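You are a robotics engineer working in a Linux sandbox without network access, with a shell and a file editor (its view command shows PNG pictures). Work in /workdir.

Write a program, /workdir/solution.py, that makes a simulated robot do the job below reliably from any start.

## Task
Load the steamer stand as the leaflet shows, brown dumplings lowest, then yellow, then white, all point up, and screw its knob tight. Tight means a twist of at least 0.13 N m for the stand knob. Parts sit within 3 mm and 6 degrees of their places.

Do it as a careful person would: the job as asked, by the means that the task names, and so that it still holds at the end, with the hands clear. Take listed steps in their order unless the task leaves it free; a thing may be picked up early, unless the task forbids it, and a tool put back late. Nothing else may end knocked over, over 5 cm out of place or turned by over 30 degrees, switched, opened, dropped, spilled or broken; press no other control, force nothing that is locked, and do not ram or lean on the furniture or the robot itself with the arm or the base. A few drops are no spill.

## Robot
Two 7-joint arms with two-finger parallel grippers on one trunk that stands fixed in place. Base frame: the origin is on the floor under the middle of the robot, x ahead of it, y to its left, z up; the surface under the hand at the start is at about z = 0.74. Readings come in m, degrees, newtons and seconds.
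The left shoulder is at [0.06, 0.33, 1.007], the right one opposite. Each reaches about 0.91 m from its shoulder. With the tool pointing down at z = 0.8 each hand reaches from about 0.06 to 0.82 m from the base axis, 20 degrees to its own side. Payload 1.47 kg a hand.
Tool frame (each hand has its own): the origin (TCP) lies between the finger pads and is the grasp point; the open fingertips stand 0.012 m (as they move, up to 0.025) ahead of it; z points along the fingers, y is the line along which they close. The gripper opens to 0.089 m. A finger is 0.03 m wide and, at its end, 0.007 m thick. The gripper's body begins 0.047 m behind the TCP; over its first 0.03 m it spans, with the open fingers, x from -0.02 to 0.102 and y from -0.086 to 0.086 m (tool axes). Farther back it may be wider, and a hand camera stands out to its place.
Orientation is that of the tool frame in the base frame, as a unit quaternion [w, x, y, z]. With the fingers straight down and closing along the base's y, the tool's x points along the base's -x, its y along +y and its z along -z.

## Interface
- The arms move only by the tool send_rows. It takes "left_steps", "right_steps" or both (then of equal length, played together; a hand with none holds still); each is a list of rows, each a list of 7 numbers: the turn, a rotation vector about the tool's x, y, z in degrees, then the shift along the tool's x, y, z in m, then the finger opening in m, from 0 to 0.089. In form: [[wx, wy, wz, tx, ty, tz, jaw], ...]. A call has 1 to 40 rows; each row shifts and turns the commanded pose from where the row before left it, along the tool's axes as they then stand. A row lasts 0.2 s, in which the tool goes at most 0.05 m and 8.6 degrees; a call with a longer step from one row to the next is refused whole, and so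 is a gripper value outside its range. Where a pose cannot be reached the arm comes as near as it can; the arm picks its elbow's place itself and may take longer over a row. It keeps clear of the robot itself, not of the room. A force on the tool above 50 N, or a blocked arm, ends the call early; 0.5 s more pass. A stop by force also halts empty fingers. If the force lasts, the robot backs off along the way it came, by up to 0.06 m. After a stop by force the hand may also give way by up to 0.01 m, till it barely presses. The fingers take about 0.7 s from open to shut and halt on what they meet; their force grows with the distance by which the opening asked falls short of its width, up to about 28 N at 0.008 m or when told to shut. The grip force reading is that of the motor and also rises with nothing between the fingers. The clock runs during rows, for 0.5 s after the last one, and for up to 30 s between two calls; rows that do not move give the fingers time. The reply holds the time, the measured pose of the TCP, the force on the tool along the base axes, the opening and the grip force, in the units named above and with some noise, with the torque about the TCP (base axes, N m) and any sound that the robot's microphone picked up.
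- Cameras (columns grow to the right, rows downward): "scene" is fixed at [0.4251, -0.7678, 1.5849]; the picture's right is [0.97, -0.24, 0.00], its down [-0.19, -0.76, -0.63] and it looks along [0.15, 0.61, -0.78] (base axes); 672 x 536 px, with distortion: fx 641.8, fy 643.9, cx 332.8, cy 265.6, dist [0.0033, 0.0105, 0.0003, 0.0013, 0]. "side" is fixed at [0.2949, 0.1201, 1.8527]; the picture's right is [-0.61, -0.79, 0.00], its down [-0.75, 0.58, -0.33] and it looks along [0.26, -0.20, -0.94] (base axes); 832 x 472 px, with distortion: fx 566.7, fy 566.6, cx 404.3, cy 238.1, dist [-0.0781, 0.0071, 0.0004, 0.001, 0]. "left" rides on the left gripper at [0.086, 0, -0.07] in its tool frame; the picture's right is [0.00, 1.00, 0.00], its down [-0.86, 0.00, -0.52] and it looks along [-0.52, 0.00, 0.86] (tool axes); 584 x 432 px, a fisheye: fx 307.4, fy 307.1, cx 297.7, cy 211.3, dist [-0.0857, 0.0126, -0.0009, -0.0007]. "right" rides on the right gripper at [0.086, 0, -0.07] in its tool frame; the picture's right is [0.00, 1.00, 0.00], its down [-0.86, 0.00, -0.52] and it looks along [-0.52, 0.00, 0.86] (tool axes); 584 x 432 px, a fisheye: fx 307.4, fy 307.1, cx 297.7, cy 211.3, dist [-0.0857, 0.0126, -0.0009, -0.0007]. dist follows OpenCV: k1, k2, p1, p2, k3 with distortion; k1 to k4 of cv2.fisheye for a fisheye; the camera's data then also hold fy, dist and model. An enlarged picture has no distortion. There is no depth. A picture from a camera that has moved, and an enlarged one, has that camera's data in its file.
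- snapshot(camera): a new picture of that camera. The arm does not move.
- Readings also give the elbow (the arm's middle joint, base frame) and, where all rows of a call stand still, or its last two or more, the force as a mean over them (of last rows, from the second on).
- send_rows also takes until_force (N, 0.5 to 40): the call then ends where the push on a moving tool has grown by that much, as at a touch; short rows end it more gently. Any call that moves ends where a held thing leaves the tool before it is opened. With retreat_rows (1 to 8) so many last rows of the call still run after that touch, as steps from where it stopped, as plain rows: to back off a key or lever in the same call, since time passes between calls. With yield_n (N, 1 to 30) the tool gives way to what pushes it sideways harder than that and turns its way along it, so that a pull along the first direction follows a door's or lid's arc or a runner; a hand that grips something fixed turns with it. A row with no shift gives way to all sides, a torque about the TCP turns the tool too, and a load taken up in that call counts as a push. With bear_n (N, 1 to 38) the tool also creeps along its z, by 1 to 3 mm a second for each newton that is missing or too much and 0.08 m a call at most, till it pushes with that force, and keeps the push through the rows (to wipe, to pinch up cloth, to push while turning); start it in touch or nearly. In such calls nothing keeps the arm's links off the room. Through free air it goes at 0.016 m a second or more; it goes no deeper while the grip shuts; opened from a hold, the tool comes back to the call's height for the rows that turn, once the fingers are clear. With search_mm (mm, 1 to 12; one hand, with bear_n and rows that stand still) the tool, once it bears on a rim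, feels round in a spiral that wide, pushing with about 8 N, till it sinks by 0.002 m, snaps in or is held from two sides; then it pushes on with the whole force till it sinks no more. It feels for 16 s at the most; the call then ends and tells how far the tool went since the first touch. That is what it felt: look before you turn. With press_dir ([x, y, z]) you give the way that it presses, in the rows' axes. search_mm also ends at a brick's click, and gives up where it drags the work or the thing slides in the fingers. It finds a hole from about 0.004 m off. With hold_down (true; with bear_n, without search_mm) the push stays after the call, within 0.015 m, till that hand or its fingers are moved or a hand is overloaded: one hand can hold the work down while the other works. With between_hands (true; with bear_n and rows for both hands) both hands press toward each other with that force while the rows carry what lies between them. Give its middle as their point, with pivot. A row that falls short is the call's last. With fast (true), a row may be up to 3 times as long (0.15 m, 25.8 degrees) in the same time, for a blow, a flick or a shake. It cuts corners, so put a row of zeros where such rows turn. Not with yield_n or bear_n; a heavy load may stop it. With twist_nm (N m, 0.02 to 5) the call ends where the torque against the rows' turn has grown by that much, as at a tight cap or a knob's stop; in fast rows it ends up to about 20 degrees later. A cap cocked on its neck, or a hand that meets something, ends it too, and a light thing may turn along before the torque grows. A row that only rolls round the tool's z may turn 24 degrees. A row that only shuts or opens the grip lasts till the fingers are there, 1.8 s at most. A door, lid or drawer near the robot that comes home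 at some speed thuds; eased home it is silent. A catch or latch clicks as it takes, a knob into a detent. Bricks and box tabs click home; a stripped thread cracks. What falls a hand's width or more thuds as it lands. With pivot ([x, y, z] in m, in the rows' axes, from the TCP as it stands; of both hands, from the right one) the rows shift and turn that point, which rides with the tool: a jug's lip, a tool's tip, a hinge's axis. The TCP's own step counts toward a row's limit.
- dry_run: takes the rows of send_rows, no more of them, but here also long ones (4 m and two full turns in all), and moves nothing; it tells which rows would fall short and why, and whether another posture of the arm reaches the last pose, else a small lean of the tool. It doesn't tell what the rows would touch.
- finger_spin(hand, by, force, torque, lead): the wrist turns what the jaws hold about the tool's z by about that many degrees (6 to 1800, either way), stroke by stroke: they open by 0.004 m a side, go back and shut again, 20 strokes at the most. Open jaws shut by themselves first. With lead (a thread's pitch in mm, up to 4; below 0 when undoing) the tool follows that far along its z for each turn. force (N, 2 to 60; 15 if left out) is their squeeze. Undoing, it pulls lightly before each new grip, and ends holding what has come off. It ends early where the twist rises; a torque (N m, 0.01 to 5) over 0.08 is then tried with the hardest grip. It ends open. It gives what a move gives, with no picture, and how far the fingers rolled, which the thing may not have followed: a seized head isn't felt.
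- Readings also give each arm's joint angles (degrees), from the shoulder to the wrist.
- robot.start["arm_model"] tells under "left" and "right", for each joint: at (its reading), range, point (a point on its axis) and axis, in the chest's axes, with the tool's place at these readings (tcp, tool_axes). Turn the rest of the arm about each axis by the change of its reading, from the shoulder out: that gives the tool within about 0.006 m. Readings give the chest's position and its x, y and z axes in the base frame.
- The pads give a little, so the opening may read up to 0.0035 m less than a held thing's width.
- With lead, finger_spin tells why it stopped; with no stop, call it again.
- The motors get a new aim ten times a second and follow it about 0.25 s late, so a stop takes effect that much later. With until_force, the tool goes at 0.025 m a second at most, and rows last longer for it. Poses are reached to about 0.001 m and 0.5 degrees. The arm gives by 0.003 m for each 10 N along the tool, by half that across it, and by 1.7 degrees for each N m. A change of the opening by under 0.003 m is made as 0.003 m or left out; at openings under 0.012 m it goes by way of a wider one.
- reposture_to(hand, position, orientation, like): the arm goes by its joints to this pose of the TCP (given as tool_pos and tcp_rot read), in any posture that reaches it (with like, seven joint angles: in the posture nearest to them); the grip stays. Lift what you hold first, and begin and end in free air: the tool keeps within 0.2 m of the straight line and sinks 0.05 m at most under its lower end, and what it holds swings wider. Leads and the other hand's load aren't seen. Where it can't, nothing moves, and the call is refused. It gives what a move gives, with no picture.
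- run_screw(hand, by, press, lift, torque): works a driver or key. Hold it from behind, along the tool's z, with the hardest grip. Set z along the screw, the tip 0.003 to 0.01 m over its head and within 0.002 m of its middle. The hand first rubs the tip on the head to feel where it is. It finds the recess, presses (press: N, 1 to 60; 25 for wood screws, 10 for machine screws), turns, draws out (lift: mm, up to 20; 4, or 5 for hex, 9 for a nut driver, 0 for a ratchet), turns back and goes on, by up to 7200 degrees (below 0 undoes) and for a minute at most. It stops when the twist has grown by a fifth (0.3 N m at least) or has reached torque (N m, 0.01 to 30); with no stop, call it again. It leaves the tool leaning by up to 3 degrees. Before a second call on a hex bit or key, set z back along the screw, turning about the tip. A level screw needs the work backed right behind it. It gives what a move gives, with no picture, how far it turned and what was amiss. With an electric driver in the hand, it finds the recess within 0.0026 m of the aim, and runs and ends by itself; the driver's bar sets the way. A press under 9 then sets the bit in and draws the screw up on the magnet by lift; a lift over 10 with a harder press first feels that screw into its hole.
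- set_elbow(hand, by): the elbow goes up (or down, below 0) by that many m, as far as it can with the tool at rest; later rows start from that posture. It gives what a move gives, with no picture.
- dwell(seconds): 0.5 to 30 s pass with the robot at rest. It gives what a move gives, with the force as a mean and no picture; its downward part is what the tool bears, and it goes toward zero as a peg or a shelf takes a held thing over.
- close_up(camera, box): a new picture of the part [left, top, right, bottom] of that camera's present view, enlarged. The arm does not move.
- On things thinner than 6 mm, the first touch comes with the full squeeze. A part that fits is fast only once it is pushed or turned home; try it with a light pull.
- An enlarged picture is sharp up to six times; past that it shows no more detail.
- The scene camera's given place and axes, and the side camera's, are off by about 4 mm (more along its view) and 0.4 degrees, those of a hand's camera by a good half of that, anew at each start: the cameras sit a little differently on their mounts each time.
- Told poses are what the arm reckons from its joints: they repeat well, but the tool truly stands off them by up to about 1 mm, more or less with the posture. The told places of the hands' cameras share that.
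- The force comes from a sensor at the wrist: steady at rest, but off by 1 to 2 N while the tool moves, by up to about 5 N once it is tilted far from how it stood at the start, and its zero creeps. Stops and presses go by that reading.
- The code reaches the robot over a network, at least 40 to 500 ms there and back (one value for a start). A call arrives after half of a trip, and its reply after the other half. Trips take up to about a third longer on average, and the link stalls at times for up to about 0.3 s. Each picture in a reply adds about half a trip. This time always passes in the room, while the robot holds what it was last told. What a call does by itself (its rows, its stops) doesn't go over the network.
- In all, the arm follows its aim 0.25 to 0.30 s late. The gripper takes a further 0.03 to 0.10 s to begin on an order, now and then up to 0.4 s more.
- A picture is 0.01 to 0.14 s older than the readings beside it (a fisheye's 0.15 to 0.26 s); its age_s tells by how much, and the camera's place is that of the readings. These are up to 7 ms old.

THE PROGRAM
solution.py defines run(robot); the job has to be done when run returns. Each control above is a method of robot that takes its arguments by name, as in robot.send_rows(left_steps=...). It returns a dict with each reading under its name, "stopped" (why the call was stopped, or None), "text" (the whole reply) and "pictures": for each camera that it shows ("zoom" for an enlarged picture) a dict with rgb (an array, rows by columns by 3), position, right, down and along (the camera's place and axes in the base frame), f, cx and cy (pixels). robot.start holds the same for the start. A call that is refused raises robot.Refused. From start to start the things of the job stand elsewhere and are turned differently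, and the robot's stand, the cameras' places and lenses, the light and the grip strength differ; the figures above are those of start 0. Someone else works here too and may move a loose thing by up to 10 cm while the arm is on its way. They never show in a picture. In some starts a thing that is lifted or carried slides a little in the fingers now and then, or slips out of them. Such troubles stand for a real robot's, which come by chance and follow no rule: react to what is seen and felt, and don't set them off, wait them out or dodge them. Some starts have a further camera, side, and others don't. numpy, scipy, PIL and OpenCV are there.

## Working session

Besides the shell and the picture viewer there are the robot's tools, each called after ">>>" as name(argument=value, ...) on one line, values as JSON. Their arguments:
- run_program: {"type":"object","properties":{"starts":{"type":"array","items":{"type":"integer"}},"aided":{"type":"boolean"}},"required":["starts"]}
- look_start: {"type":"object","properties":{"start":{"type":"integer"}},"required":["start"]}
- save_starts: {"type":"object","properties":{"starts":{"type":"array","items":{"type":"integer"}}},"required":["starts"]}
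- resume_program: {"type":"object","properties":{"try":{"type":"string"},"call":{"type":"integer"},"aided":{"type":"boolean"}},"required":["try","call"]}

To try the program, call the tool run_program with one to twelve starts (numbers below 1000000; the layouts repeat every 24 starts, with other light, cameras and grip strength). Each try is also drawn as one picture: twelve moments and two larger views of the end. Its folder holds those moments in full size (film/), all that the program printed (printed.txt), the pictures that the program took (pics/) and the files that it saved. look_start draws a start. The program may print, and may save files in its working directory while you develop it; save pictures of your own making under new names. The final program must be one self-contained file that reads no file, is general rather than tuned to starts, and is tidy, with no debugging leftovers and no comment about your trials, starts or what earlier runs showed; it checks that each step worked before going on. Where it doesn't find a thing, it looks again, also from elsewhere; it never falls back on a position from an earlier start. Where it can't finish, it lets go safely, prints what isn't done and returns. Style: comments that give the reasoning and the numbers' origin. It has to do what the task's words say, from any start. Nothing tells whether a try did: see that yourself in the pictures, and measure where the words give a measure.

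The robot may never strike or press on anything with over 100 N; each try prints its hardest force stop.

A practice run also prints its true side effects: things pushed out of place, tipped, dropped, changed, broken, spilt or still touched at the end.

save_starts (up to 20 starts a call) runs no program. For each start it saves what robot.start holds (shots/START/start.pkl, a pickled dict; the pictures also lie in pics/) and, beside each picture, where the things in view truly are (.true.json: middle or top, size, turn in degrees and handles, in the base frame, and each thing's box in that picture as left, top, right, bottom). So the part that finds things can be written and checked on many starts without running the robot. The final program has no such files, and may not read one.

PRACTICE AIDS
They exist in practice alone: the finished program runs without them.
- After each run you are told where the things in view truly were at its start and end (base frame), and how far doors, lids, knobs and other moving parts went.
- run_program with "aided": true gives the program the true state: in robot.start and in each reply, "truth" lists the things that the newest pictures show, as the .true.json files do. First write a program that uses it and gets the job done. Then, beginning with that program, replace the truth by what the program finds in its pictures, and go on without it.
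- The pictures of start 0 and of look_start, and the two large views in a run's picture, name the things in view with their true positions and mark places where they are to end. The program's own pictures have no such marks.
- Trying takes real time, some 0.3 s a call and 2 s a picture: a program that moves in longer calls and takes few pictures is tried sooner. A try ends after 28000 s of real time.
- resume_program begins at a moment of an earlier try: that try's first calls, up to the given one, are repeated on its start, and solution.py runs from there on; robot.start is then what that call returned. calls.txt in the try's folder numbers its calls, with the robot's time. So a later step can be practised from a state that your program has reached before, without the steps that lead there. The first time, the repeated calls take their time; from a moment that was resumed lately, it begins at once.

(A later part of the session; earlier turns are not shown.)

```bash
cd /workdir && cat src/d_arm.py src/d_scene.py
```

```text
class Stuck(Exception):
    """The job cannot go on."""


class Mishap(Exception):
    """A step went wrong in a way that another look and another try may mend."""


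def between(start, end, step, angle):
    """The poses that divide the straight way from start to end, the last being end."""
    spin = turn_between(start[1], end[1])
    count = int(max(np.linalg.norm(end[0] - start[0]) / step, np.linalg.norm(spin) / angle) + 1)
    return [(start[0] + share * (end[0] - start[0]), start[1] @ turn(share * spin))
            for share in np.arange(1, count + 1) / count]


@lru_cache
def hand_points(gap):
    """The hand's faces as balls (x, y, z, radius) so close that the rod cannot pass between."""
    found = []
    for low, high in hand_boxes(gap):
        step, radius = (0.003, 0) if min(high - low) < 0.02 else (0.01, 0.005)
        low, high = low + 0.6 * radius, high - 0.6 * radius
        grid = np.stack(np.meshgrid(*[np.linspace(a, b, int((b - a) / step) + 2) for a, b in zip(low, high)]), -1)
        found.append(np.insert(grid[((grid == low) | (grid == high)).any(-1)], 3, radius, axis=1))
    return np.vstack(found)


class Arm:
    """One arm with its gripper and camera."""

    def __init__(self, robot, side):
        self.robot, self.side = robot, side
        self.note(robot.start)
        self.shoulder = np.add(robot.start["arm_model"][side]["point"][0], robot.start["chest position"])
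        self.jaw = min(self.gap, OPEN)
        self.mount = None
        self.load = None    # the held part, in the tool frame

    def note(self, reply):
        w, x, y, z = reply[self.side + "_tcp_rot"]
        self.axes = Rotation.from_quat([x, y, z, w]).as_matrix()
        self.tcp = np.array(reply[self.side + "_tool_pos"])
        self.force = np.array(reply[self.side + "_wrist_force"])
        self.torque = np.array(reply[self.side + "_wrist_torque"])
        self.gap = reply[self.side + "_finger_gap"]
        self.squeeze = reply[self.side + "_finger_force"]
        self.joints = reply[self.side + "_joint angles"]
        self.reply = reply
        return reply

    @property
    def pose(self):
        return self.tcp, self.axes

    @property
    def azimuth(self):
        return bearing(self.axes[:, 1]) + 90

    def rows(self, poses, step, angle):
        rows, last = [], self.pose
        for goal in poses:
            for pose in between(last, goal, step, angle):
                rows.append([*turn_between(last[1], pose[1]), *last[1].T @ (pose[0] - last[0]), self.jaw])
                last = pose
            rows.append([0, 0, 0, 0, 0, 0, self.jaw])    # so that the corner is not cut
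        return [[float(value) for value in row] for row in rows]

    def send(self, rows, **limits):
        """Plays rows; tells whether they all ran."""
        for first in range(0, len(rows), 40):
            if self.note(self.robot.send_rows(**{self.side + "_steps": rows[first:first + 40]}, **limits))["stopped"]:
                return False
        return True

    def move(self, *poses, step=0.04, **limits):
        """Goes straight from pose to pose and lets the arm settle; tells whether it got there."""
        rows = self.rows(poses, step, 8)
        return self.send(rows + rows[-1:], **limits) and np.linalg.norm(self.tcp - poses[-1][0]) < 0.008

    def go(self, *poses, **options):
        if not self.move(*poses, **options):
            raise Mishap(f"the {self.side} hand did not get through ({self.reply['stopped'] or 'out of reach'})")

    def reaches(self, *poses):
        reply = self.robot.dry_run(**{self.side + "_steps": self.rows(poses, 0.2, 45)})
        return not any("would fall short" in key for key in reply)

    def grip(self, jaw):
        self.jaw = jaw
        self.send([[0, 0, 0, 0, 0, 0, jaw]])

    def reposture(self, tcp, axes):
        """Goes to a pose with the elbow up and the wrist untwisted."""
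        x, y, z, w = Rotation.from_matrix(axes).as_quat()
        self.note(self.robot.reposture_to(hand=self.side, position=[float(v) for v in tcp],
                                          orientation=[float(v) for v in (w, x, y, z)],
                                          like=[bearing(tcp - self.shoulder), -10, 0, 150, 0, -10, 0]))

    def wrist(self, pose):
        """The wrist joint lies 0.247 behind the TCP and 0.076 off the tool's axis, toward
        the shoulder (from the arm model); it can be 0.648 from the shoulder at most."""
        along = pose[1][:, 2]
        back = pose[0] - 0.247 * along
        side = self.shoulder - back
        side -= along * (side @ along)
        return back + 0.076 * side / np.linalg.norm(side)

    def strain(self, pose):
        """0 while the arm is comfortable, 1 where it is stretched or folded to its limit."""
        span = np.linalg.norm(self.wrist(pose) - self.shoulder)
        return max(0, (span - 0.6) / 0.046, (0.25 - span) / 0.08)

    def balls(self, pose, gap, load=None):
        """The hand, the wrist, the forearm's end and the load as balls, for clearance()."""
        tcp, axes = pose
        hand = hand_points(round(gap, 3))
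        wrist = self.wrist(pose)
        joints = np.vstack([np.linspace(tcp - 0.19 * axes[:, 2], tcp - 0.27 * axes[:, 2], 3),
                            np.linspace(wrist, (wrist + self.shoulder) / 2 + 0.05 * UP, 6)])
        found = [np.column_stack([tcp + hand[:, :3] @ axes.T, hand[:, 3]]), np.column_stack([joints, np.full(9, 0.055)])]
        if load:
            foot, height = tcp + axes @ load.foot, SHAPES[load.kind].steps[0][1]
            ring = foot + height / 2 * UP + max(load.radius - 0.01, 0) * heading(np.arange(0, 360, 10))
            found.append(np.column_stack([ring, np.full(len(ring), 0.012)]))
        return np.vstack(found)

    def calibrate(self, picture):
        """Fits the camera's mount to a picture of the open fingers; tells whether it could."""
        self.lens, self.mount_axes = picture, self.axes.T @ camera_axes(picture)
        self.told = self.axes.T @ (picture["position"] - self.tcp)
        self.mount = fit_mount(View(picture, self.told, self.mount_axes), self.gap)
        return self.mount is not None

    def look(self, point, half):
        """An enlarged view of what lies within about half of point."""
        wide = View(self.lens, self.tcp + self.axes @ self.mount, self.axes @ self.mount_axes)
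        size = self.lens["rgb"].shape[1::-1]
        reach = np.clip(self.lens["f"] * np.arctan(half / np.linalg.norm(point - wide.place)), 40, 200)
        middle = np.clip(wide.pixels(point), reach, np.array(size) - reach)
        box = [int(v) for v in (*middle - reach, *middle + reach)]
        picture = self.robot.close_up(camera=self.side, box=box)["pictures"]["zoom"]
        self.axes = camera_axes(picture) @ self.mount_axes.T    # newer and finer than the readings
        self.tcp = picture["position"] - self.axes @ self.told
        view = View(picture, self.tcp + self.axes @ self.mount, camera_axes(picture))
        view.hide_hand(self.tcp, self.axes, self.gap)
        return view

    def take(self, part):
        """Notes where a part, given in the base frame, sits in the hand."""
        self.load = Part(part.kind, self.axes.T @ (part.foot - self.tcp), axis=self.axes.T @ part.axis,
                         cup=part.cup - self.azimuth)

    def held(self):
        """The held part in the base frame."""
        return Part(self.load.kind, self.tcp + self.axes @ self.load.foot, axis=self.axes @ self.load.axis,
                    cup=self.load.cup + self.azimuth)

    def holding(self, foot, azimuth):
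        """The pose in which the held part stands upright with its underside at foot."""
        axes = tool_axes(azimuth)
        axes = upright(axes @ self.load.axis) @ axes
        return foot - axes @ self.load.foot, axes

    def check_hold(self):
        if self.gap < SHAPES[self.load.kind].width - 0.004:
            kind, self.load = self.load.kind, None
            raise Mishap(f"the {kind} part is not in the fingers")


def posts(points, radius, top):
    """Obstacles are upright cylinders that stand on the table: rows of x, y, radius, top."""
    points = np.atleast_2d(points)
    return np.column_stack(np.broadcast_arrays(points[:, 0], points[:, 1], radius, top))


def clearance(balls, obstacles):
    """The least distance of balls (rows of x, y, z, radius) from obstacles, up to 5 cm."""
    low, high = (balls[:, :3] - balls[:, 3:]).min(0) - 0.05, (balls[:, :3] + balls[:, 3:]).max(0) + 0.05
    near = obstacles[(obstacles[:, 3] > low[2]) & np.all(obstacles[:, :2] + obstacles[:, 2:3] > low[:2], 1)
                     & np.all(obstacles[:, :2] - obstacles[:, 2:3] < high[:2], 1)]
    balls = balls[balls[:, 2] - balls[:, 3] < near[:, 3].max(initial=0) + 0.05]
    beside = cdist(balls[:, :2], near[:, :2]) - near[:, 2]
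    above = balls[:, 2:3] - near[:, 3]
    gaps = np.hypot(np.maximum(beside, 0), np.maximum(above, 0)) + np.minimum(np.maximum(beside, above), 0)
    return (gaps - balls[:, 3:]).min(initial=0.05)


class Scene:
    """What is known of the table."""

    def __init__(self, views):
        self.bounds, self.trays = find_table(views), find_trays(views)
        self.rims = np.vstack([posts(np.linspace(a, b, 80), 0.003, RIM) for corners in self.trays
                               for a, b in zip(corners, np.roll(corners, 1, 0))] + [np.zeros((0, 4))])
        self.leaflet = np.zeros((0, 4))
        foot = find_leaflet(views)
        if foot is not None:    # a tent 0.19 deep and 0.265 high, whose front rises at 60 degrees
            back = heading(bearing(foot[1] - foot[0]) - 90)
            self.leaflet = np.vstack([posts(np.linspace(*foot, 43) + depth * back, 0.008,
                                            TABLE + min(0.015 + 1.73 * depth, 0.27))
                                      for depth in np.arange(0, 0.2, 0.012)])
        self.stand = None   # the rod's foot
        self.plates = 0     # how many are on the rod
        self.cup = None     # the bearing of one of their cups
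        self.seen = []      # whatever looked like a loose part, the surest first
        self.missed = []    # places at which a close look found nothing
        self.loose = {**dict.fromkeys(SHAPES, 3), "knob": 1}    # how many of each there must be
        self.filled = []    # which cups of the top plate hold a dumpling

    @property
    def face(self):
        """The height of the top plate's face."""
        return BOSS + FACE + STOREY * (self.plates - 1)

    @property
    def parts(self):
        """The loose parts: of each kind the surest, as many as there must be."""
        return [part for kind, count in self.loose.items()
                for part in [part for part in self.seen if part.kind == kind][:count]]

    def cups(self):
        return at_height(self.stand, self.face - CUP_DEPTH) + CUP_OUT * heading(self.cup + np.arange(0, 360, 120))

    def floor(self, point):
        inside = any(cv2.pointPolygonTest(corners, (float(point[0]), float(point[1])), False) > 0
                     for corners in self.trays)
        return TRAY if inside else TABLE

    def obstacles(self, without=None):
        found = [self.rims, self.leaflet]
        for part in self.parts + [Part("white", self.cups()[k]) for k in self.filled]:
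            if part is not without:
                found += [posts(part.foot, radius, part.foot[2] + top) for radius, top in SHAPES[part.kind].steps]
        if self.stand is not None:
            found += [posts(self.stand, 0.003, ROD_TOP), posts(self.stand, 0.06, TRAY + 0.003)]
        if self.plates:
            found += [posts(self.stand, 0.065, self.face), posts(self.stand, 0.008, self.face + 0.01),
                      posts(self.stand + 0.064 * heading(np.arange(0, 360, 3)), 0.001, self.face + 0.003)]
        return np.vstack(found)

    def hidden(self, view, point):
        """Whether the leaflet, whose drawings look like parts, or the stand is in the way."""
        screens = self.leaflet if self.stand is None else np.vstack(
            [self.leaflet, posts(self.stand, 0.06, self.face if self.plates else BOSS + 0.005)])
        sight = np.linspace(at_height(point, TABLE + 0.015), view.place, 60)
        return clearance(np.column_stack([sight, np.zeros(60)]), screens) < 0

    def find_stand(self, views, middles, half):
        """Looks for the stand's foot, or for its top plate; tells whether it was there."""
        if self.plates:
            found = [plate for view, middle in zip(views, middles)
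                     for plate in find_plates(Patch(view, at_height(middle, self.face), half))
                     if abs(plate.foot[2] + FACE - self.face) < 0.007 and apart(plate.foot, self.stand) < 0.125]
            if found:
                plate = max(found, key=lambda plate: plate.score)
                self.stand = at_height(plate.foot, TABLE)
                self.cup += wrap(plate.cup - self.cup, 120)
            return bool(found)
        patches = [Patch(view, at_height(middle, TRAY), half, 800) for view, middle in zip(views, middles)]
        found = [peak for patch in patches for peak in patch.peaks(patch.roundness(0.0595, least=0.8), 0.6, 0.05)
                 if all(apart(peak[0], part.foot) > 0.06 for part in self.parts if part.kind == "plate")]
        if found:
            self.stand = at_height(max(found, key=lambda peak: peak[1])[0], TABLE)
        return bool(found)

    def update(self, views, middles, half):
        """Replaces what was known of the loose parts wherever these views show the table."""
        def shown(part):
            rim = ring_of(part.foot, 0, part.radius + 0.005)
            return any(np.all(abs(rim - middle)[..., :2] < half) and view.sample(rim, view.free).all()
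                       and not self.hidden(view, part.foot) for view, middle in zip(views, middles))

        found = []
        for view, middle in zip(views, middles):
            plates = find_plates(Patch(view, at_height(middle, TRAY + FACE), half))
            for part in plates + find_parts(view, middle, half):
                slant = apart(part.foot, view.place) / (view.place[2] - TABLE)
                part.score *= 1 - 0.3 * min(slant, 1)    # a view from straight above counts most
                part.score *= 0.6 ** sum(apart(part.foot, place) < 0.015 for place in self.missed)
                if np.all((self.bounds[0] < part.foot[:2]) & (part.foot[:2] < self.bounds[1])):
                    if not self.hidden(view, part.foot):
                        found.append(part)
        found += [part for part in self.seen if not shown(part)]
        self.seen = []
        for part in sorted(found, key=lambda part: (part.kind != "plate", -part.score)):
            if all(apart(part.foot, other.foot) > 0.9 * (part.radius + other.radius) for other in self.seen):
                part.foot = at_height(part.foot, self.floor(part.foot))
                self.seen.append(part)
```

```bash
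cd /workdir && cat src/e_job.py exp/log.py dev.py
```

```text
class Job:
    def __init__(self, robot):
        self.robot = robot
        self.arms = self.left, self.right = Arm(robot, "left"), Arm(robot, "right")
        self.busy = None    # the arm that is not parked
        self.scene = None

    # Getting about

    def travel(self, arm, goal, margin=0.012):
        """Goes up, across and down to a pose, at the least height that clears everything,
        if need be by way of a point nearer the robot. A load is carried low."""
        obstacles = self.scene.obstacles() if self.scene else np.zeros((0, 4))
        lowest = min(arm.tcp[2], goal[0][2]) if arm.load else max(arm.tcp[2], goal[0][2])
        middle = ((arm.tcp + goal[0]) / 2, arm.axes @ turn(turn_between(arm.axes, goal[1]) / 2))
        for z in np.arange(lowest, 1.15, 0.015):
            for back in (0, 0.05, 0.1, 0.15):
                way = [arm.pose, moved(middle, (-back, 0, 0)), goal]
                way = [(at_height(tcp, z), axes) for tcp, axes in (way if back else way[::2])]
                poses = way[:1] + [pose for a, b in zip(way, way[1:]) for pose in between(a, b, 0.015, 5)]
                strain = max(1, arm.strain(way[0]), arm.strain(way[-1]))
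                if all(arm.strain(pose) <= strain and
                       clearance(arm.balls(pose, max(arm.gap, arm.jaw), arm.load), obstacles) > margin for pose in poses):
                    return arm.go(*way, goal)
        raise Mishap(f"the {arm.side} hand finds no free way")

    def parked(self, arm):
        side = np.sign(arm.shoulder[1])
        return np.array([0.48, 0.48 * side, 1.02]), tool_axes(20 * side, 35)

    def use(self, arm):
        """Only one arm is over the table's middle at a time."""
        if self.busy not in (None, arm):
            self.travel(self.busy, self.parked(self.busy))
        self.busy = arm

    def best_way(self, ways, floor, room, without=None):
        """Of (arm, pose, gap, cost, answer), the answer whose pose is the least strained and
        the nearest to having that much room from all that stands higher than floor."""
        obstacles = self.scene.obstacles(without)
        obstacles = obstacles[obstacles[:, 3] > floor + 0.0005]
        best = (np.inf, None)
        for arm, pose, gap, cost, answer in ways:
            swing = wrap(bearing(pose[1][:, 1]) + 90 - bearing(pose[0] - arm.shoulder))
            cost += (swing / 60) ** 2 + 2 * arm.strain(pose) ** 2
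            if arm.strain(pose) < 1 and cost < best[0]:
                free = min(clearance(arm.balls(pose, gap), obstacles),
                           clearance(arm.balls(moved(pose, 0.045 * UP), gap + 0.01), obstacles) - self.aside)
                cost += 6 * max(0, 1 - free / room) ** 2
                if free > -0.001 and cost < best[0]:
                    best = (cost, answer)
        return best

    # Looking

    def survey(self):
        """Looks down on the whole table with each empty hand."""
        views, middles = [], []
        for arm, rows in ((self.left, (0.49, 0.70)), (self.right, (0.48, 0.59, 0.70))):
            if arm.load:
                continue
            self.use(arm)
            side, axes = np.sign(arm.shoulder[1]), tool_axes(0, 30)
            arm.jaw = OPEN if arm.tcp[2] > 0.95 else arm.jaw
            for x, y in [(x, 0.36) for x in rows] + [(x, 0.12) for x in rows[::-1]]:
                self.travel(arm, (np.array([x - 0.04, y * side, 1.01]), axes))
                if arm.gap < 0.08:
                    arm.jaw = OPEN
                    arm.go(arm.pose)
                if arm.mount is None and not arm.calibrate(self.robot.snapshot(camera=arm.side)["pictures"][arm.side]):
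                    continue
                middles.append(np.array([x + 0.08, y * side, TRAY]))
                views.append(arm.look(middles[-1], 0.18))
        self.scene = self.scene or Scene(views)
        if not self.scene.find_stand(views, middles, 0.24) and self.scene.stand is None:
            raise Mishap("the stand is not in sight")
        self.scene.update(views, middles, 0.24)

    def see_stack(self, arm):
        """Finds the top plate from close by; gives the view."""
        scene = self.scene
        middle = at_height(scene.stand, scene.face)
        view = arm.look(middle - 0.02 * heading(arm.azimuth), 0.1)
        if not scene.find_stand([view], [middle], 0.09):
            raise Mishap("the top plate is not where it was")
        return view

    def see_load(self, arm, view=None):
        """Measures how the held part sits in the fingers."""
        arm.check_hold()
        held = arm.held()
        view = view or arm.look(held.foot + 0.015 * UP, held.radius + 0.012)
        if held.kind == "plate":
            seen = next(iter(find_plates(Patch(view, held.foot + FACE * UP, 0.07, 2500))), None)
        elif held.kind in COLOURS:
            seen = find_dumpling(view, held.foot, 0.008)
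        else:
            seen = find_upright(view, held.kind, held.foot, 0.008)
        self.log_load(arm, held, seen)
        if seen and seen.score > 0.25 and (held.kind not in COLOURS or apart(seen.foot, held.foot) > 0.004):
            seen.kind = held.kind
            arm.take(seen)

    # Picking up

    def grip_pose(self, part, azimuth, lean):
        shape = SHAPES[part.kind]
        short = 0.002 if shape is DUMPLING else 0    # leaves more room between the fingers and the rod
        return corner_pose(part.foot + shape.grip * UP - short * heading(azimuth), azimuth, shape.width, lean)

    def plan_grip(self, part):
        """The cost of picking a part up, and the best (arm, azimuth, lean)."""
        ways = []
        for arm in self.arms:
            to_stand = bearing(self.scene.stand - arm.shoulder)
            for lean, swing in product((45, 60), sorted(range(-90, 91, 10), key=abs)):
                azimuth = bearing(part.foot - arm.shoulder) + swing
                cost = 2 * (lean != 45) + 6 * ((arm is self.left) != (part.kind == "plate"))
                if part.kind == "plate":    # it has to be turned to the stand's cups, too
                    cost += (wrap(azimuth + self.scene.cup - part.cup - to_stand, 120) / 60) ** 2
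                ways.append((arm, self.grip_pose(part, azimuth, lean), SHAPES[part.kind].width + 0.015, cost,
                             (arm, azimuth, lean)))
        self.aside = 0.012
        return self.best_way(ways, part.foot[2] + 0.002, 0.008, part)

    def examine(self, arm, part):
        """Finds a part again from just above it, or gives None."""
        view = arm.look(part.foot + 0.01 * UP, part.radius + 0.035)
        if part.kind == "plate":
            seen = next(iter(find_plates(Patch(view, part.foot + FACE * UP, 0.09, 2000))), None)
            return seen if seen and apart(seen.foot, part.foot) < 0.02 else None
        if part.kind in COLOURS:
            seen = find_dumpling(view, part.foot, 0.015)
            self.log("examine", part, seen)
            return seen if seen.kind == part.kind and seen.score > 0.2 and tilt_of(seen.axis) < 12 else None
        seen = find_upright(view, part.kind, part.foot, 0.018)
        self.log("examine", part, seen, kind_of(view, seen.foot + 0.02 * UP))
        return seen if seen.score > (0.4 if part.kind == "sleeve" else 0.15) else None

    def fetch(self, kind):
        """Gives an arm that holds a part of that kind."""
        scene, shape = self.scene, SHAPES[kind]
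        for arm in self.arms:
            if arm.load:
                self.use(arm)
                return arm
        plans = [(*self.plan_grip(part), part) for part in scene.parts if part.kind == kind]
        cost, way, part = min(plans, key=lambda plan: plan[0] + 10 * max(0, 0.45 - plan[2].score), default=(0, None, None))
        if way is None:
            raise Mishap(f"no {kind} part is in sight and in reach")
        arm, azimuth, lean = way
        self.log("fetch", part, cost, arm.side, azimuth, lean)
        self.use(arm)
        arm.jaw = shape.width + 0.025
        short = 0.055 * (kind == "plate") * heading(azimuth)    # or the fingers would hide its holes
        self.travel(arm, moved(self.grip_pose(part, azimuth, lean), 0.045 * UP - short), margin=0.008)
        seen = self.examine(arm, part)
        if seen is None:
            scene.missed.append(part.foot)
            raise Mishap(f"the {kind} part is not where it was seen")
        part.foot, part.cup = at_height(seen.foot, scene.floor(seen.foot)), seen.cup
        pose = self.grip_pose(part, azimuth, lean)
        arm.jaw = shape.jaw or shape.width + 0.015
        arm.go((at_height(pose[0], arm.tcp[2]), pose[1]), moved(pose, 0.035 * UP))
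        arm.go(pose, step=0.005, until_force=6)
        if not shape.jaw:
            arm.grip(0)
        self.log("gripped", arm.tcp - pose[0], arm.gap, arm.squeeze)
        arm.take(part)
        arm.check_hold()
        scene.seen.remove(part)
        scene.loose[kind] -= 1
        arm.go(moved(pose, 0.045 * UP), step=0.015)
        return arm

    # Putting in place

    def let_go(self, arm, opening):
        arm.grip(SHAPES[arm.load.kind].width + opening)
        arm.load = None

    def thread(self, arm, azimuth, seat):
        """Lowers the held part over the rod till its underside is at the height seat."""
        scene = self.scene
        short = (arm.load.radius + 0.018) * heading(azimuth())    # so that the rod shows beyond it
        for attempt in range(4):
            self.travel(arm, arm.holding(at_height(scene.stand, ROD_TOP + 0.014) - short, azimuth()))
            self.see_load(arm)
            top = at_height(scene.stand, ROD_TOP)
            top, score = find_rod(arm.look(top, 0.02), top, 0.008)
            self.log("rod", top - scene.stand, score)
            if score < 0.27:
                raise Mishap("the rod is not where it was")
            scene.stand = at_height(top, TABLE)
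            over = arm.holding(top + 0.006 * UP, azimuth())
            arm.go((at_height(over[0], arm.tcp[2]), over[1]), step=0.02)
            arm.go(over, step=0.005)
            self.log("over", arm.tcp - over[0], turn_between(over[1], arm.axes))
            arm.move(moved(arm.pose, (seat - 0.006 - arm.held().foot[2]) * UP), step=0.005, until_force=8)
            arm.check_hold()
            self.log("seat", arm.held().foot[2] - seat, arm.force)
            if abs(arm.held().foot[2] - seat) < 0.0045:
                self.let_go(arm, 0.01)
                arm.go(moved(arm.pose, 0.01 * UP - 0.03 * arm.axes[:, 2]), step=0.015)
                return
            arm.go(moved(over, 0.008 * UP), step=0.01)
        raise Mishap(f"the {arm.load.kind} does not go down the rod")

    def add_plate(self):
        scene = self.scene
        if not scene.plates:    # one cup toward the right shoulder puts all three in that hand's reach
            scene.cup = bearing(self.right.shoulder - scene.stand)
        arm = self.fetch("plate")
        straight = bearing(scene.stand - arm.shoulder)
        azimuth = straight + wrap(scene.cup - arm.load.cup - straight, 120)
        self.thread(arm, lambda: azimuth + wrap(scene.cup - arm.load.cup - azimuth, 120), BOSS + STOREY * scene.plates)
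        scene.plates, scene.filled = scene.plates + 1, []

    def cup_pose(self, arm, cup, azimuth):
        """The pose for a held dumpling over a cup: as low as the fingers can go."""
        pose = arm.holding(self.scene.cups()[cup] + MM * UP, azimuth)
        balls = arm.balls(pose, arm.gap)
        lowest = (balls[:, 2] - balls[:, 3]).min()
        return moved(pose, max(0, self.scene.face + 0.0012 - lowest) * UP)

    def add_dumpling(self, colour):
        scene = self.scene
        arm = self.fetch(colour)
        cup = max(set(range(3)) - set(scene.filled), key=lambda k: apart(scene.cups()[k], arm.shoulder))
        straight = bearing(scene.cups()[cup] - arm.shoulder)
        self.aside = 0
        cost, azimuth = self.best_way([(arm, self.cup_pose(arm, cup, straight + swing), 0.036, 0, straight + swing)
                                       for swing in sorted(range(-90, 91, 5), key=abs)], scene.face, 0.0045)
        if azimuth is None:
            raise Mishap("a cup is out of reach")
        self.log("cup", cost, azimuth - straight, wrap(bearing(scene.stand - scene.cups()[cup]) - azimuth))
        before = moved(self.cup_pose(arm, cup, azimuth), 0.04 * UP - 0.05 * heading(azimuth))
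        self.travel(arm, before)
        arm.check_hold()
        self.see_load(arm, self.see_stack(arm))
        pose = self.cup_pose(arm, cup, azimuth)
        above = moved(pose, 0.03 * UP)
        arm.go(moved(above, -0.04 * heading(azimuth)), above, step=0.02)
        arm.move(pose, step=0.004, until_force=3)
        self.log("down", arm.tcp - pose[0], arm.reply["stopped"], arm.gap)
        arm.check_hold()
        self.let_go(arm, 0.007)
        scene.filled.append(cup)
        arm.go(above, before, step=0.02)
        view = self.see_stack(arm)
        for k in scene.filled:
            self.log("placed", find_dumpling(view, scene.cups()[k], 0.012), scene.cups()[k])

    def add_sleeve(self):
        scene = self.scene
        arm = self.fetch("sleeve")
        self.thread(arm, lambda: bearing(scene.stand - arm.shoulder), scene.face + 0.010)

    def add_knob(self):
        arm = self.fetch("knob")
        self.thread(arm, lambda: bearing(self.scene.stand - arm.shoulder), ROD_TOP - 0.008)

    def tighten(self):
        scene = self.scene
        arm = min(self.arms, key=lambda arm: apart(arm.shoulder, scene.stand))
        self.use(arm)
        azimuth = bearing(scene.stand - arm.shoulder)
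        arm.jaw = 0.06
        self.travel(arm, corner_pose(at_height(scene.stand, 0.94), azimuth, 0.03))
        foot = at_height(scene.stand, ROD_TOP - 0.008)
        knob = find_upright(arm.look(foot + 0.02 * UP, 0.035), "knob", foot, 0.01)
        self.log("knob", knob, scene.stand)
        arm.jaw = 0.044
        tcp = knob.foot + 0.024 * UP
        arm.go(moved(arm.pose, 0.03 * UP))
        arm.go((tcp + 0.05 * UP, tool_axes(azimuth, 0)))
        arm.go((tcp, arm.axes), step=0.01)

        def roll(degrees, rate, lead=0, **limits):
            count = int(abs(degrees) / rate) + 1
            return arm.send([[0, 0, float(degrees / count), 0, 0, float(lead / count), arm.jaw]] * count, **limits)

        def press(depth):
            arm.send([[0, 0, 0, 0, 0, depth / 2, arm.jaw]] * 2 + [[0, 0, 0, 0, 0, 0, arm.jaw]] * 2)

        for stroke in range(14):
            roll(-140 - arm.joints[6], 23)
            arm.go((tcp, arm.axes))
            idle = arm.torque[2]
            arm.grip(0)
            press(0.003)
            start = arm.joints[6]
            free = roll(140 - start, 20, 0.0008, twist_nm=0.08)
            tcp = tcp - (arm.joints[6] - start) / 360 * MM * UP
            self.log("stroke", arm.joints, arm.gap, arm.force, arm.torque, idle, arm.reply["stopped"])
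            if not free:
                press(0.010)
                twists = []
                while arm.joints[6] < 165 and np.mean(twists[-2:] or [0]) < 0.22:
                    arm.send([[0, 0, 2, 0, 0, 0, 0]] * 2 + [[0] * 7] * 2)
                    twists.append(arm.torque[2] - idle)
                self.log("twists", twists, arm.force)
                press(-0.007)
            press(-0.003)
            arm.grip(0.044)
            if not free and np.mean(twists[-2:] or [0]) >= 0.22:
                arm.go(moved(arm.pose, 0.06 * UP))
                return
        raise Stuck("the knob does not come tight")

    def attempt(self, step, *arguments):
        for attempt in range(6):
            try:
                if attempt or not self.scene:
                    self.survey()
                return step(*arguments)
            except Mishap as why:
                print("Trying again:", why)
                self.on_mishap()
                if self.scene:
                    for kind in SHAPES:
                        self.scene.loose[kind] = self.left_of[kind] - sum(bool(arm.load and arm.load.kind == kind) for arm in self.arms)
        raise Stuck("too many tries")

    def run(self):
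        for arm in self.arms:
            arm.calibrate(self.robot.start["pictures"][arm.side])
        for arm in self.arms:
            arm.move((at_height(arm.tcp, max(arm.tcp[2], 1.05)), arm.axes))
            arm.reposture(*self.parked(arm))
        self.left_of = {**dict.fromkeys(SHAPES, 3), "knob": 1}
        for colour in COLOURS:
            self.attempt(self.add_plate)
            self.left_of["plate"] -= 1
            for _ in range(3):
                self.attempt(self.add_dumpling, colour)
                self.left_of[colour] -= 1
            self.attempt(self.add_sleeve)
            self.left_of["sleeve"] -= 1
        self.attempt(self.add_knob)
        self.left_of["knob"] -= 1
        self.attempt(self.tighten)
        self.use(None)


def run(robot):
    try:
        Job(robot).run()
    except Stuck as why:
        print("Not done:", why)

import pickle as _pk, sys as _sys, time as _tm
_N=[0]; _TAG=['']; _TR=[[]]; _F=open('log.txt','w'); _C=[0,0.0]
def _fmt(x):
    if isinstance(x,Part): return '<%s %s s%.2f tilt%.1f%s%s>'%(x.kind,_fmt(x.foot),x.score,tilt_of(x.axis),' cup%.1f'%x.cup if x.kind=='plate' else '',' c%.2f'%x.clear if hasattr(x,'clear') else '')
    if isinstance(x,(np.ndarray,list,tuple)): return '['+' '.join(_fmt(v) for v in x)+']'
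    if isinstance(x,(float,np.floating)): return '%.4f'%x if abs(x)<2 else '%.1f'%x
    return str(x)[:90]
def _log(*a):
    _F.write('%d %.0fs v%d '%(_C[0],_C[1],_N[0])+' '.join(_fmt(x) for x in a)+'\n'); _F.flush()
def _near(P):
    T=[t for t in _TR[0] if apart(t['centre'],P)<.03 and 'stand'!=t['name'][-5:]]
    return min(T,key=lambda t:np.linalg.norm(np.array(t['centre'])-P)) if T else None
def _jlog(self,*a):
    ex=[]
    for x in a:
        if isinstance(x,Part) and a[0] in('examine','placed','load','knob'):
            c=x.foot+x.axis*SHAPES[x.kind or 'white'].steps[-1][1]/2; t=_near(c)
            ex=['| truth',t['name'],np.round((c-t['centre'])*1e3,1).tolist().__str__(),'tilt',t['tilt']] if t else []
    _log(*a,*ex)
Job.log=_jlog
Job.log_load=lambda self,arm,held,seen:_jlog(self,'load',arm.gap,arm.squeeze,held,seen or held, seen is not None)
_look=Arm.look
def _logged(self,point,half):
    v=_look(self,point,half); _N[0]+=1
    tag=_TAG[0] or _sys._getframe(1).f_code.co_name
    rd={k:x for k,x in self.reply.items() if k not in('pictures','text','truth')}
    _pk.dump(dict(picture=v.picture,place=v.place,axes=v.axes,tcp=self.tcp,R=self.axes,gap=self.gap,read=rd,truth=_TR[0],point=point,half=half,side=self.side,mount=self.mount,load=self.load and dict(vars(self.load))),open('v%03d_%s.pkl'%(_N[0],tag),'wb'))
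    return v
Arm.look=_logged
_ARMS=[]; _ai=Arm.__init__
def _init(s,*a): _ai(s,*a); _ARMS.append(s)
Arm.__init__=_init
class _Spy:
    def __init__(s,r): s.r=r; s.start=r.start; s.Refused=r.Refused
    def __getattr__(s,n):
        def f(**k):
            r=getattr(s.r,n)(**k); _C[0]+=1; _C[1]=r.get('time_s',_C[1])
            if n in('close_up','snapshot'): _TR[0]=r.get('truth',[])
            if r.get('stopped') and 'as much as was asked' not in r['stopped']: _log('STOPPED',r['stopped'][:90],r['stopped'][90:180])
            for a in _ARMS:
                if a.load and n=='send_rows' and r.get('truth'):
                    w,x,y,z=r[a.side+'_tcp_rot']; R=Rotation.from_quat([x,y,z,w]).as_matrix(); t=np.array(r[a.side+'_tool_pos'])
                    c=t+R@(a.load.foot+a.load.axis*SHAPES[a.load.kind].steps[-1][1]/2)
                    T=[u for u in r['truth'] if a.load.kind in u['name'] and 'stand' not in u['name']]
                    if T:
                        u=min(T,key=lambda u:np.linalg.norm(u['centre']-c)); e=(u['centre']-c)*1e3
                        if np.linalg.norm(e)>3.5 or u['tilt']>5: _log('SLID',a.load.kind,np.round(e).tolist().__str__(),'tilt',u['tilt'],'at',t,r[a.side+'_finger_gap'],r[a.side+'_finger_force'])
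            for key in r:
                if 'sound' in key or 'heard' in key or 'short' in key: _log('KEY',key,r[key])
            return r
        return f
def _mis(self):
    _log('MISHAP',_sys.exc_info()[1],[a.reply['text'][-300:].replace('\n',';') for a in self.arms if 0])
Job.on_mishap=_mis
_run=run
def run(robot):
    try: _run(_Spy(robot))
    finally: _log('END cpu %.0f'%_tm.process_time())
import pickle,glob,sys
from PIL import Image
for f in ['a_head','b_view','c_find','d_scene']:
    try: exec(open(f'/workdir/src/{f}.py').read())
    except FileNotFoundError: pass
def q2R(q): return Rotation.from_quat([q[1],q[2],q[3],q[0]]).as_matrix()
def mount_of(pic,rd,h):
    R=q2R(rd[h+'_tcp_rot']); M=R.T@camera_axes(pic); told=R.T@(pic['position']-rd[h+'_tool_pos'])
    return fit_mount(View(pic,told,M),rd[h+'_finger_gap']),M,told
def mkview(pic,rd,h,mt):
    A=camera_axes(pic); R=A@mt[1].T; t=np.array(rd[h+'_tool_pos'])
    v=View(pic,t+R@mt[0],A); v.hide_hand(t,R,rd[h+'_finger_gap']); v.read=rd; v.R=R; v.t=t; return v
_m={}
def old(name,start=0):
    p=pickle.load(open(name+'.pkl','rb')); rd=p['read']
    h=min(('left','right'),key=lambda h:np.linalg.norm(p['position']-rd[h+'_tool_pos']))
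    if (start,h) not in _m:
        st=pickle.load(open(f'/workdir/shots/{start}/start.pkl','rb')); _m[start,h]=mount_of(st['pictures'][h],st,h)
    return mkview(p,rd,h,_m[start,h])
def u8(a,lo=None,hi=None):
    a=np.asarray(a,float)
    if a.ndim==2: a=np.repeat(((a-(lo if lo is not None else a.min()))/((hi if hi is not None else a.max())-(lo if lo is not None else a.min())))[...,None]*255,3,2)
    return np.clip(a,0,255).astype(np.uint8)
def sheet(ims,out,cols,w,labels=None):
    ims=[cv2.resize(u8(i),(w,int(w*i.shape[0]/i.shape[1])),interpolation=cv2.INTER_AREA if i.shape[1]>w else cv2.INTER_LINEAR) for i in ims]
    h=max(i.shape[0] for i in ims); M=np.zeros((h*((len(ims)+cols-1)//cols),w*cols,3),np.uint8)
    for k,i in enumerate(ims):
        if labels:
            for j,l in enumerate(str(labels[k]).split('\n')): cv2.putText(i,l,(2,11+12*j),0,0.38,(255,0,255),1)
        M[k//cols*h:k//cols*h+i.shape[0],k%cols*w:k%cols*w+w]=i
    Image.fromarray(M).save(out)
np.set_printoptions(precision=4,suppress=True,linewidth=200)
def new(f):
    d=pickle.load(open(f,'rb'))
    if f[5:8]<'017':
        t=d['picture']['position']-d['R']@np.array([.086,0,-.07])
        d['place']=d['place']+d['R']@np.array([-1.4e-3,0,0.95e-3])+t-d['tcp']; d['tcp']=t
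    v=View(d['picture'],d['place'],d['axes']); v.hide_hand(d['tcp'],d['R'],d['gap']); v.d=d; v.name=f[5:-4]; return v
def truth(v,n): return [t for t in v.d['truth'] if n in t['name']]
def G(pat): return sorted(glob.glob('runs/'+pat+'.pkl'))
def scatter(groups,xl,yl,xr,yr,S=520):
    im=np.full((S,S,3),255,np.uint8); f=lambda x,y:(int((x-xr[0])/(xr[1]-xr[0])*S),int(S-(y-yr[0])/(yr[1]-yr[0])*S))
    for x in np.linspace(*xr,11): cv2.line(im,f(x,yr[0]),f(x,yr[1]),(225,225,225)); cv2.putText(im,'%.2g'%round(x,3),(f(x,0)[0],S-4),0,.35,(0,0,0))
    for y in np.linspace(*yr,11): cv2.line(im,f(xr[0],y),f(xr[1],y),(225,225,225)); cv2.putText(im,'%.2g'%round(y,3),(0,f(0,y)[1]),0,.35,(0,0,0))
    for X,Y,col,m in groups:
        for x,y in zip(X,Y): cv2.drawMarker(im,f(x,y),col,cv2.MARKER_TILTED_CROSS,7) if m else cv2.circle(im,f(x,y),2,col,-1)
    cv2.putText(im,f'x:{xl} y:{yl}',(40,14),0,.5,(255,0,0)); return im
```

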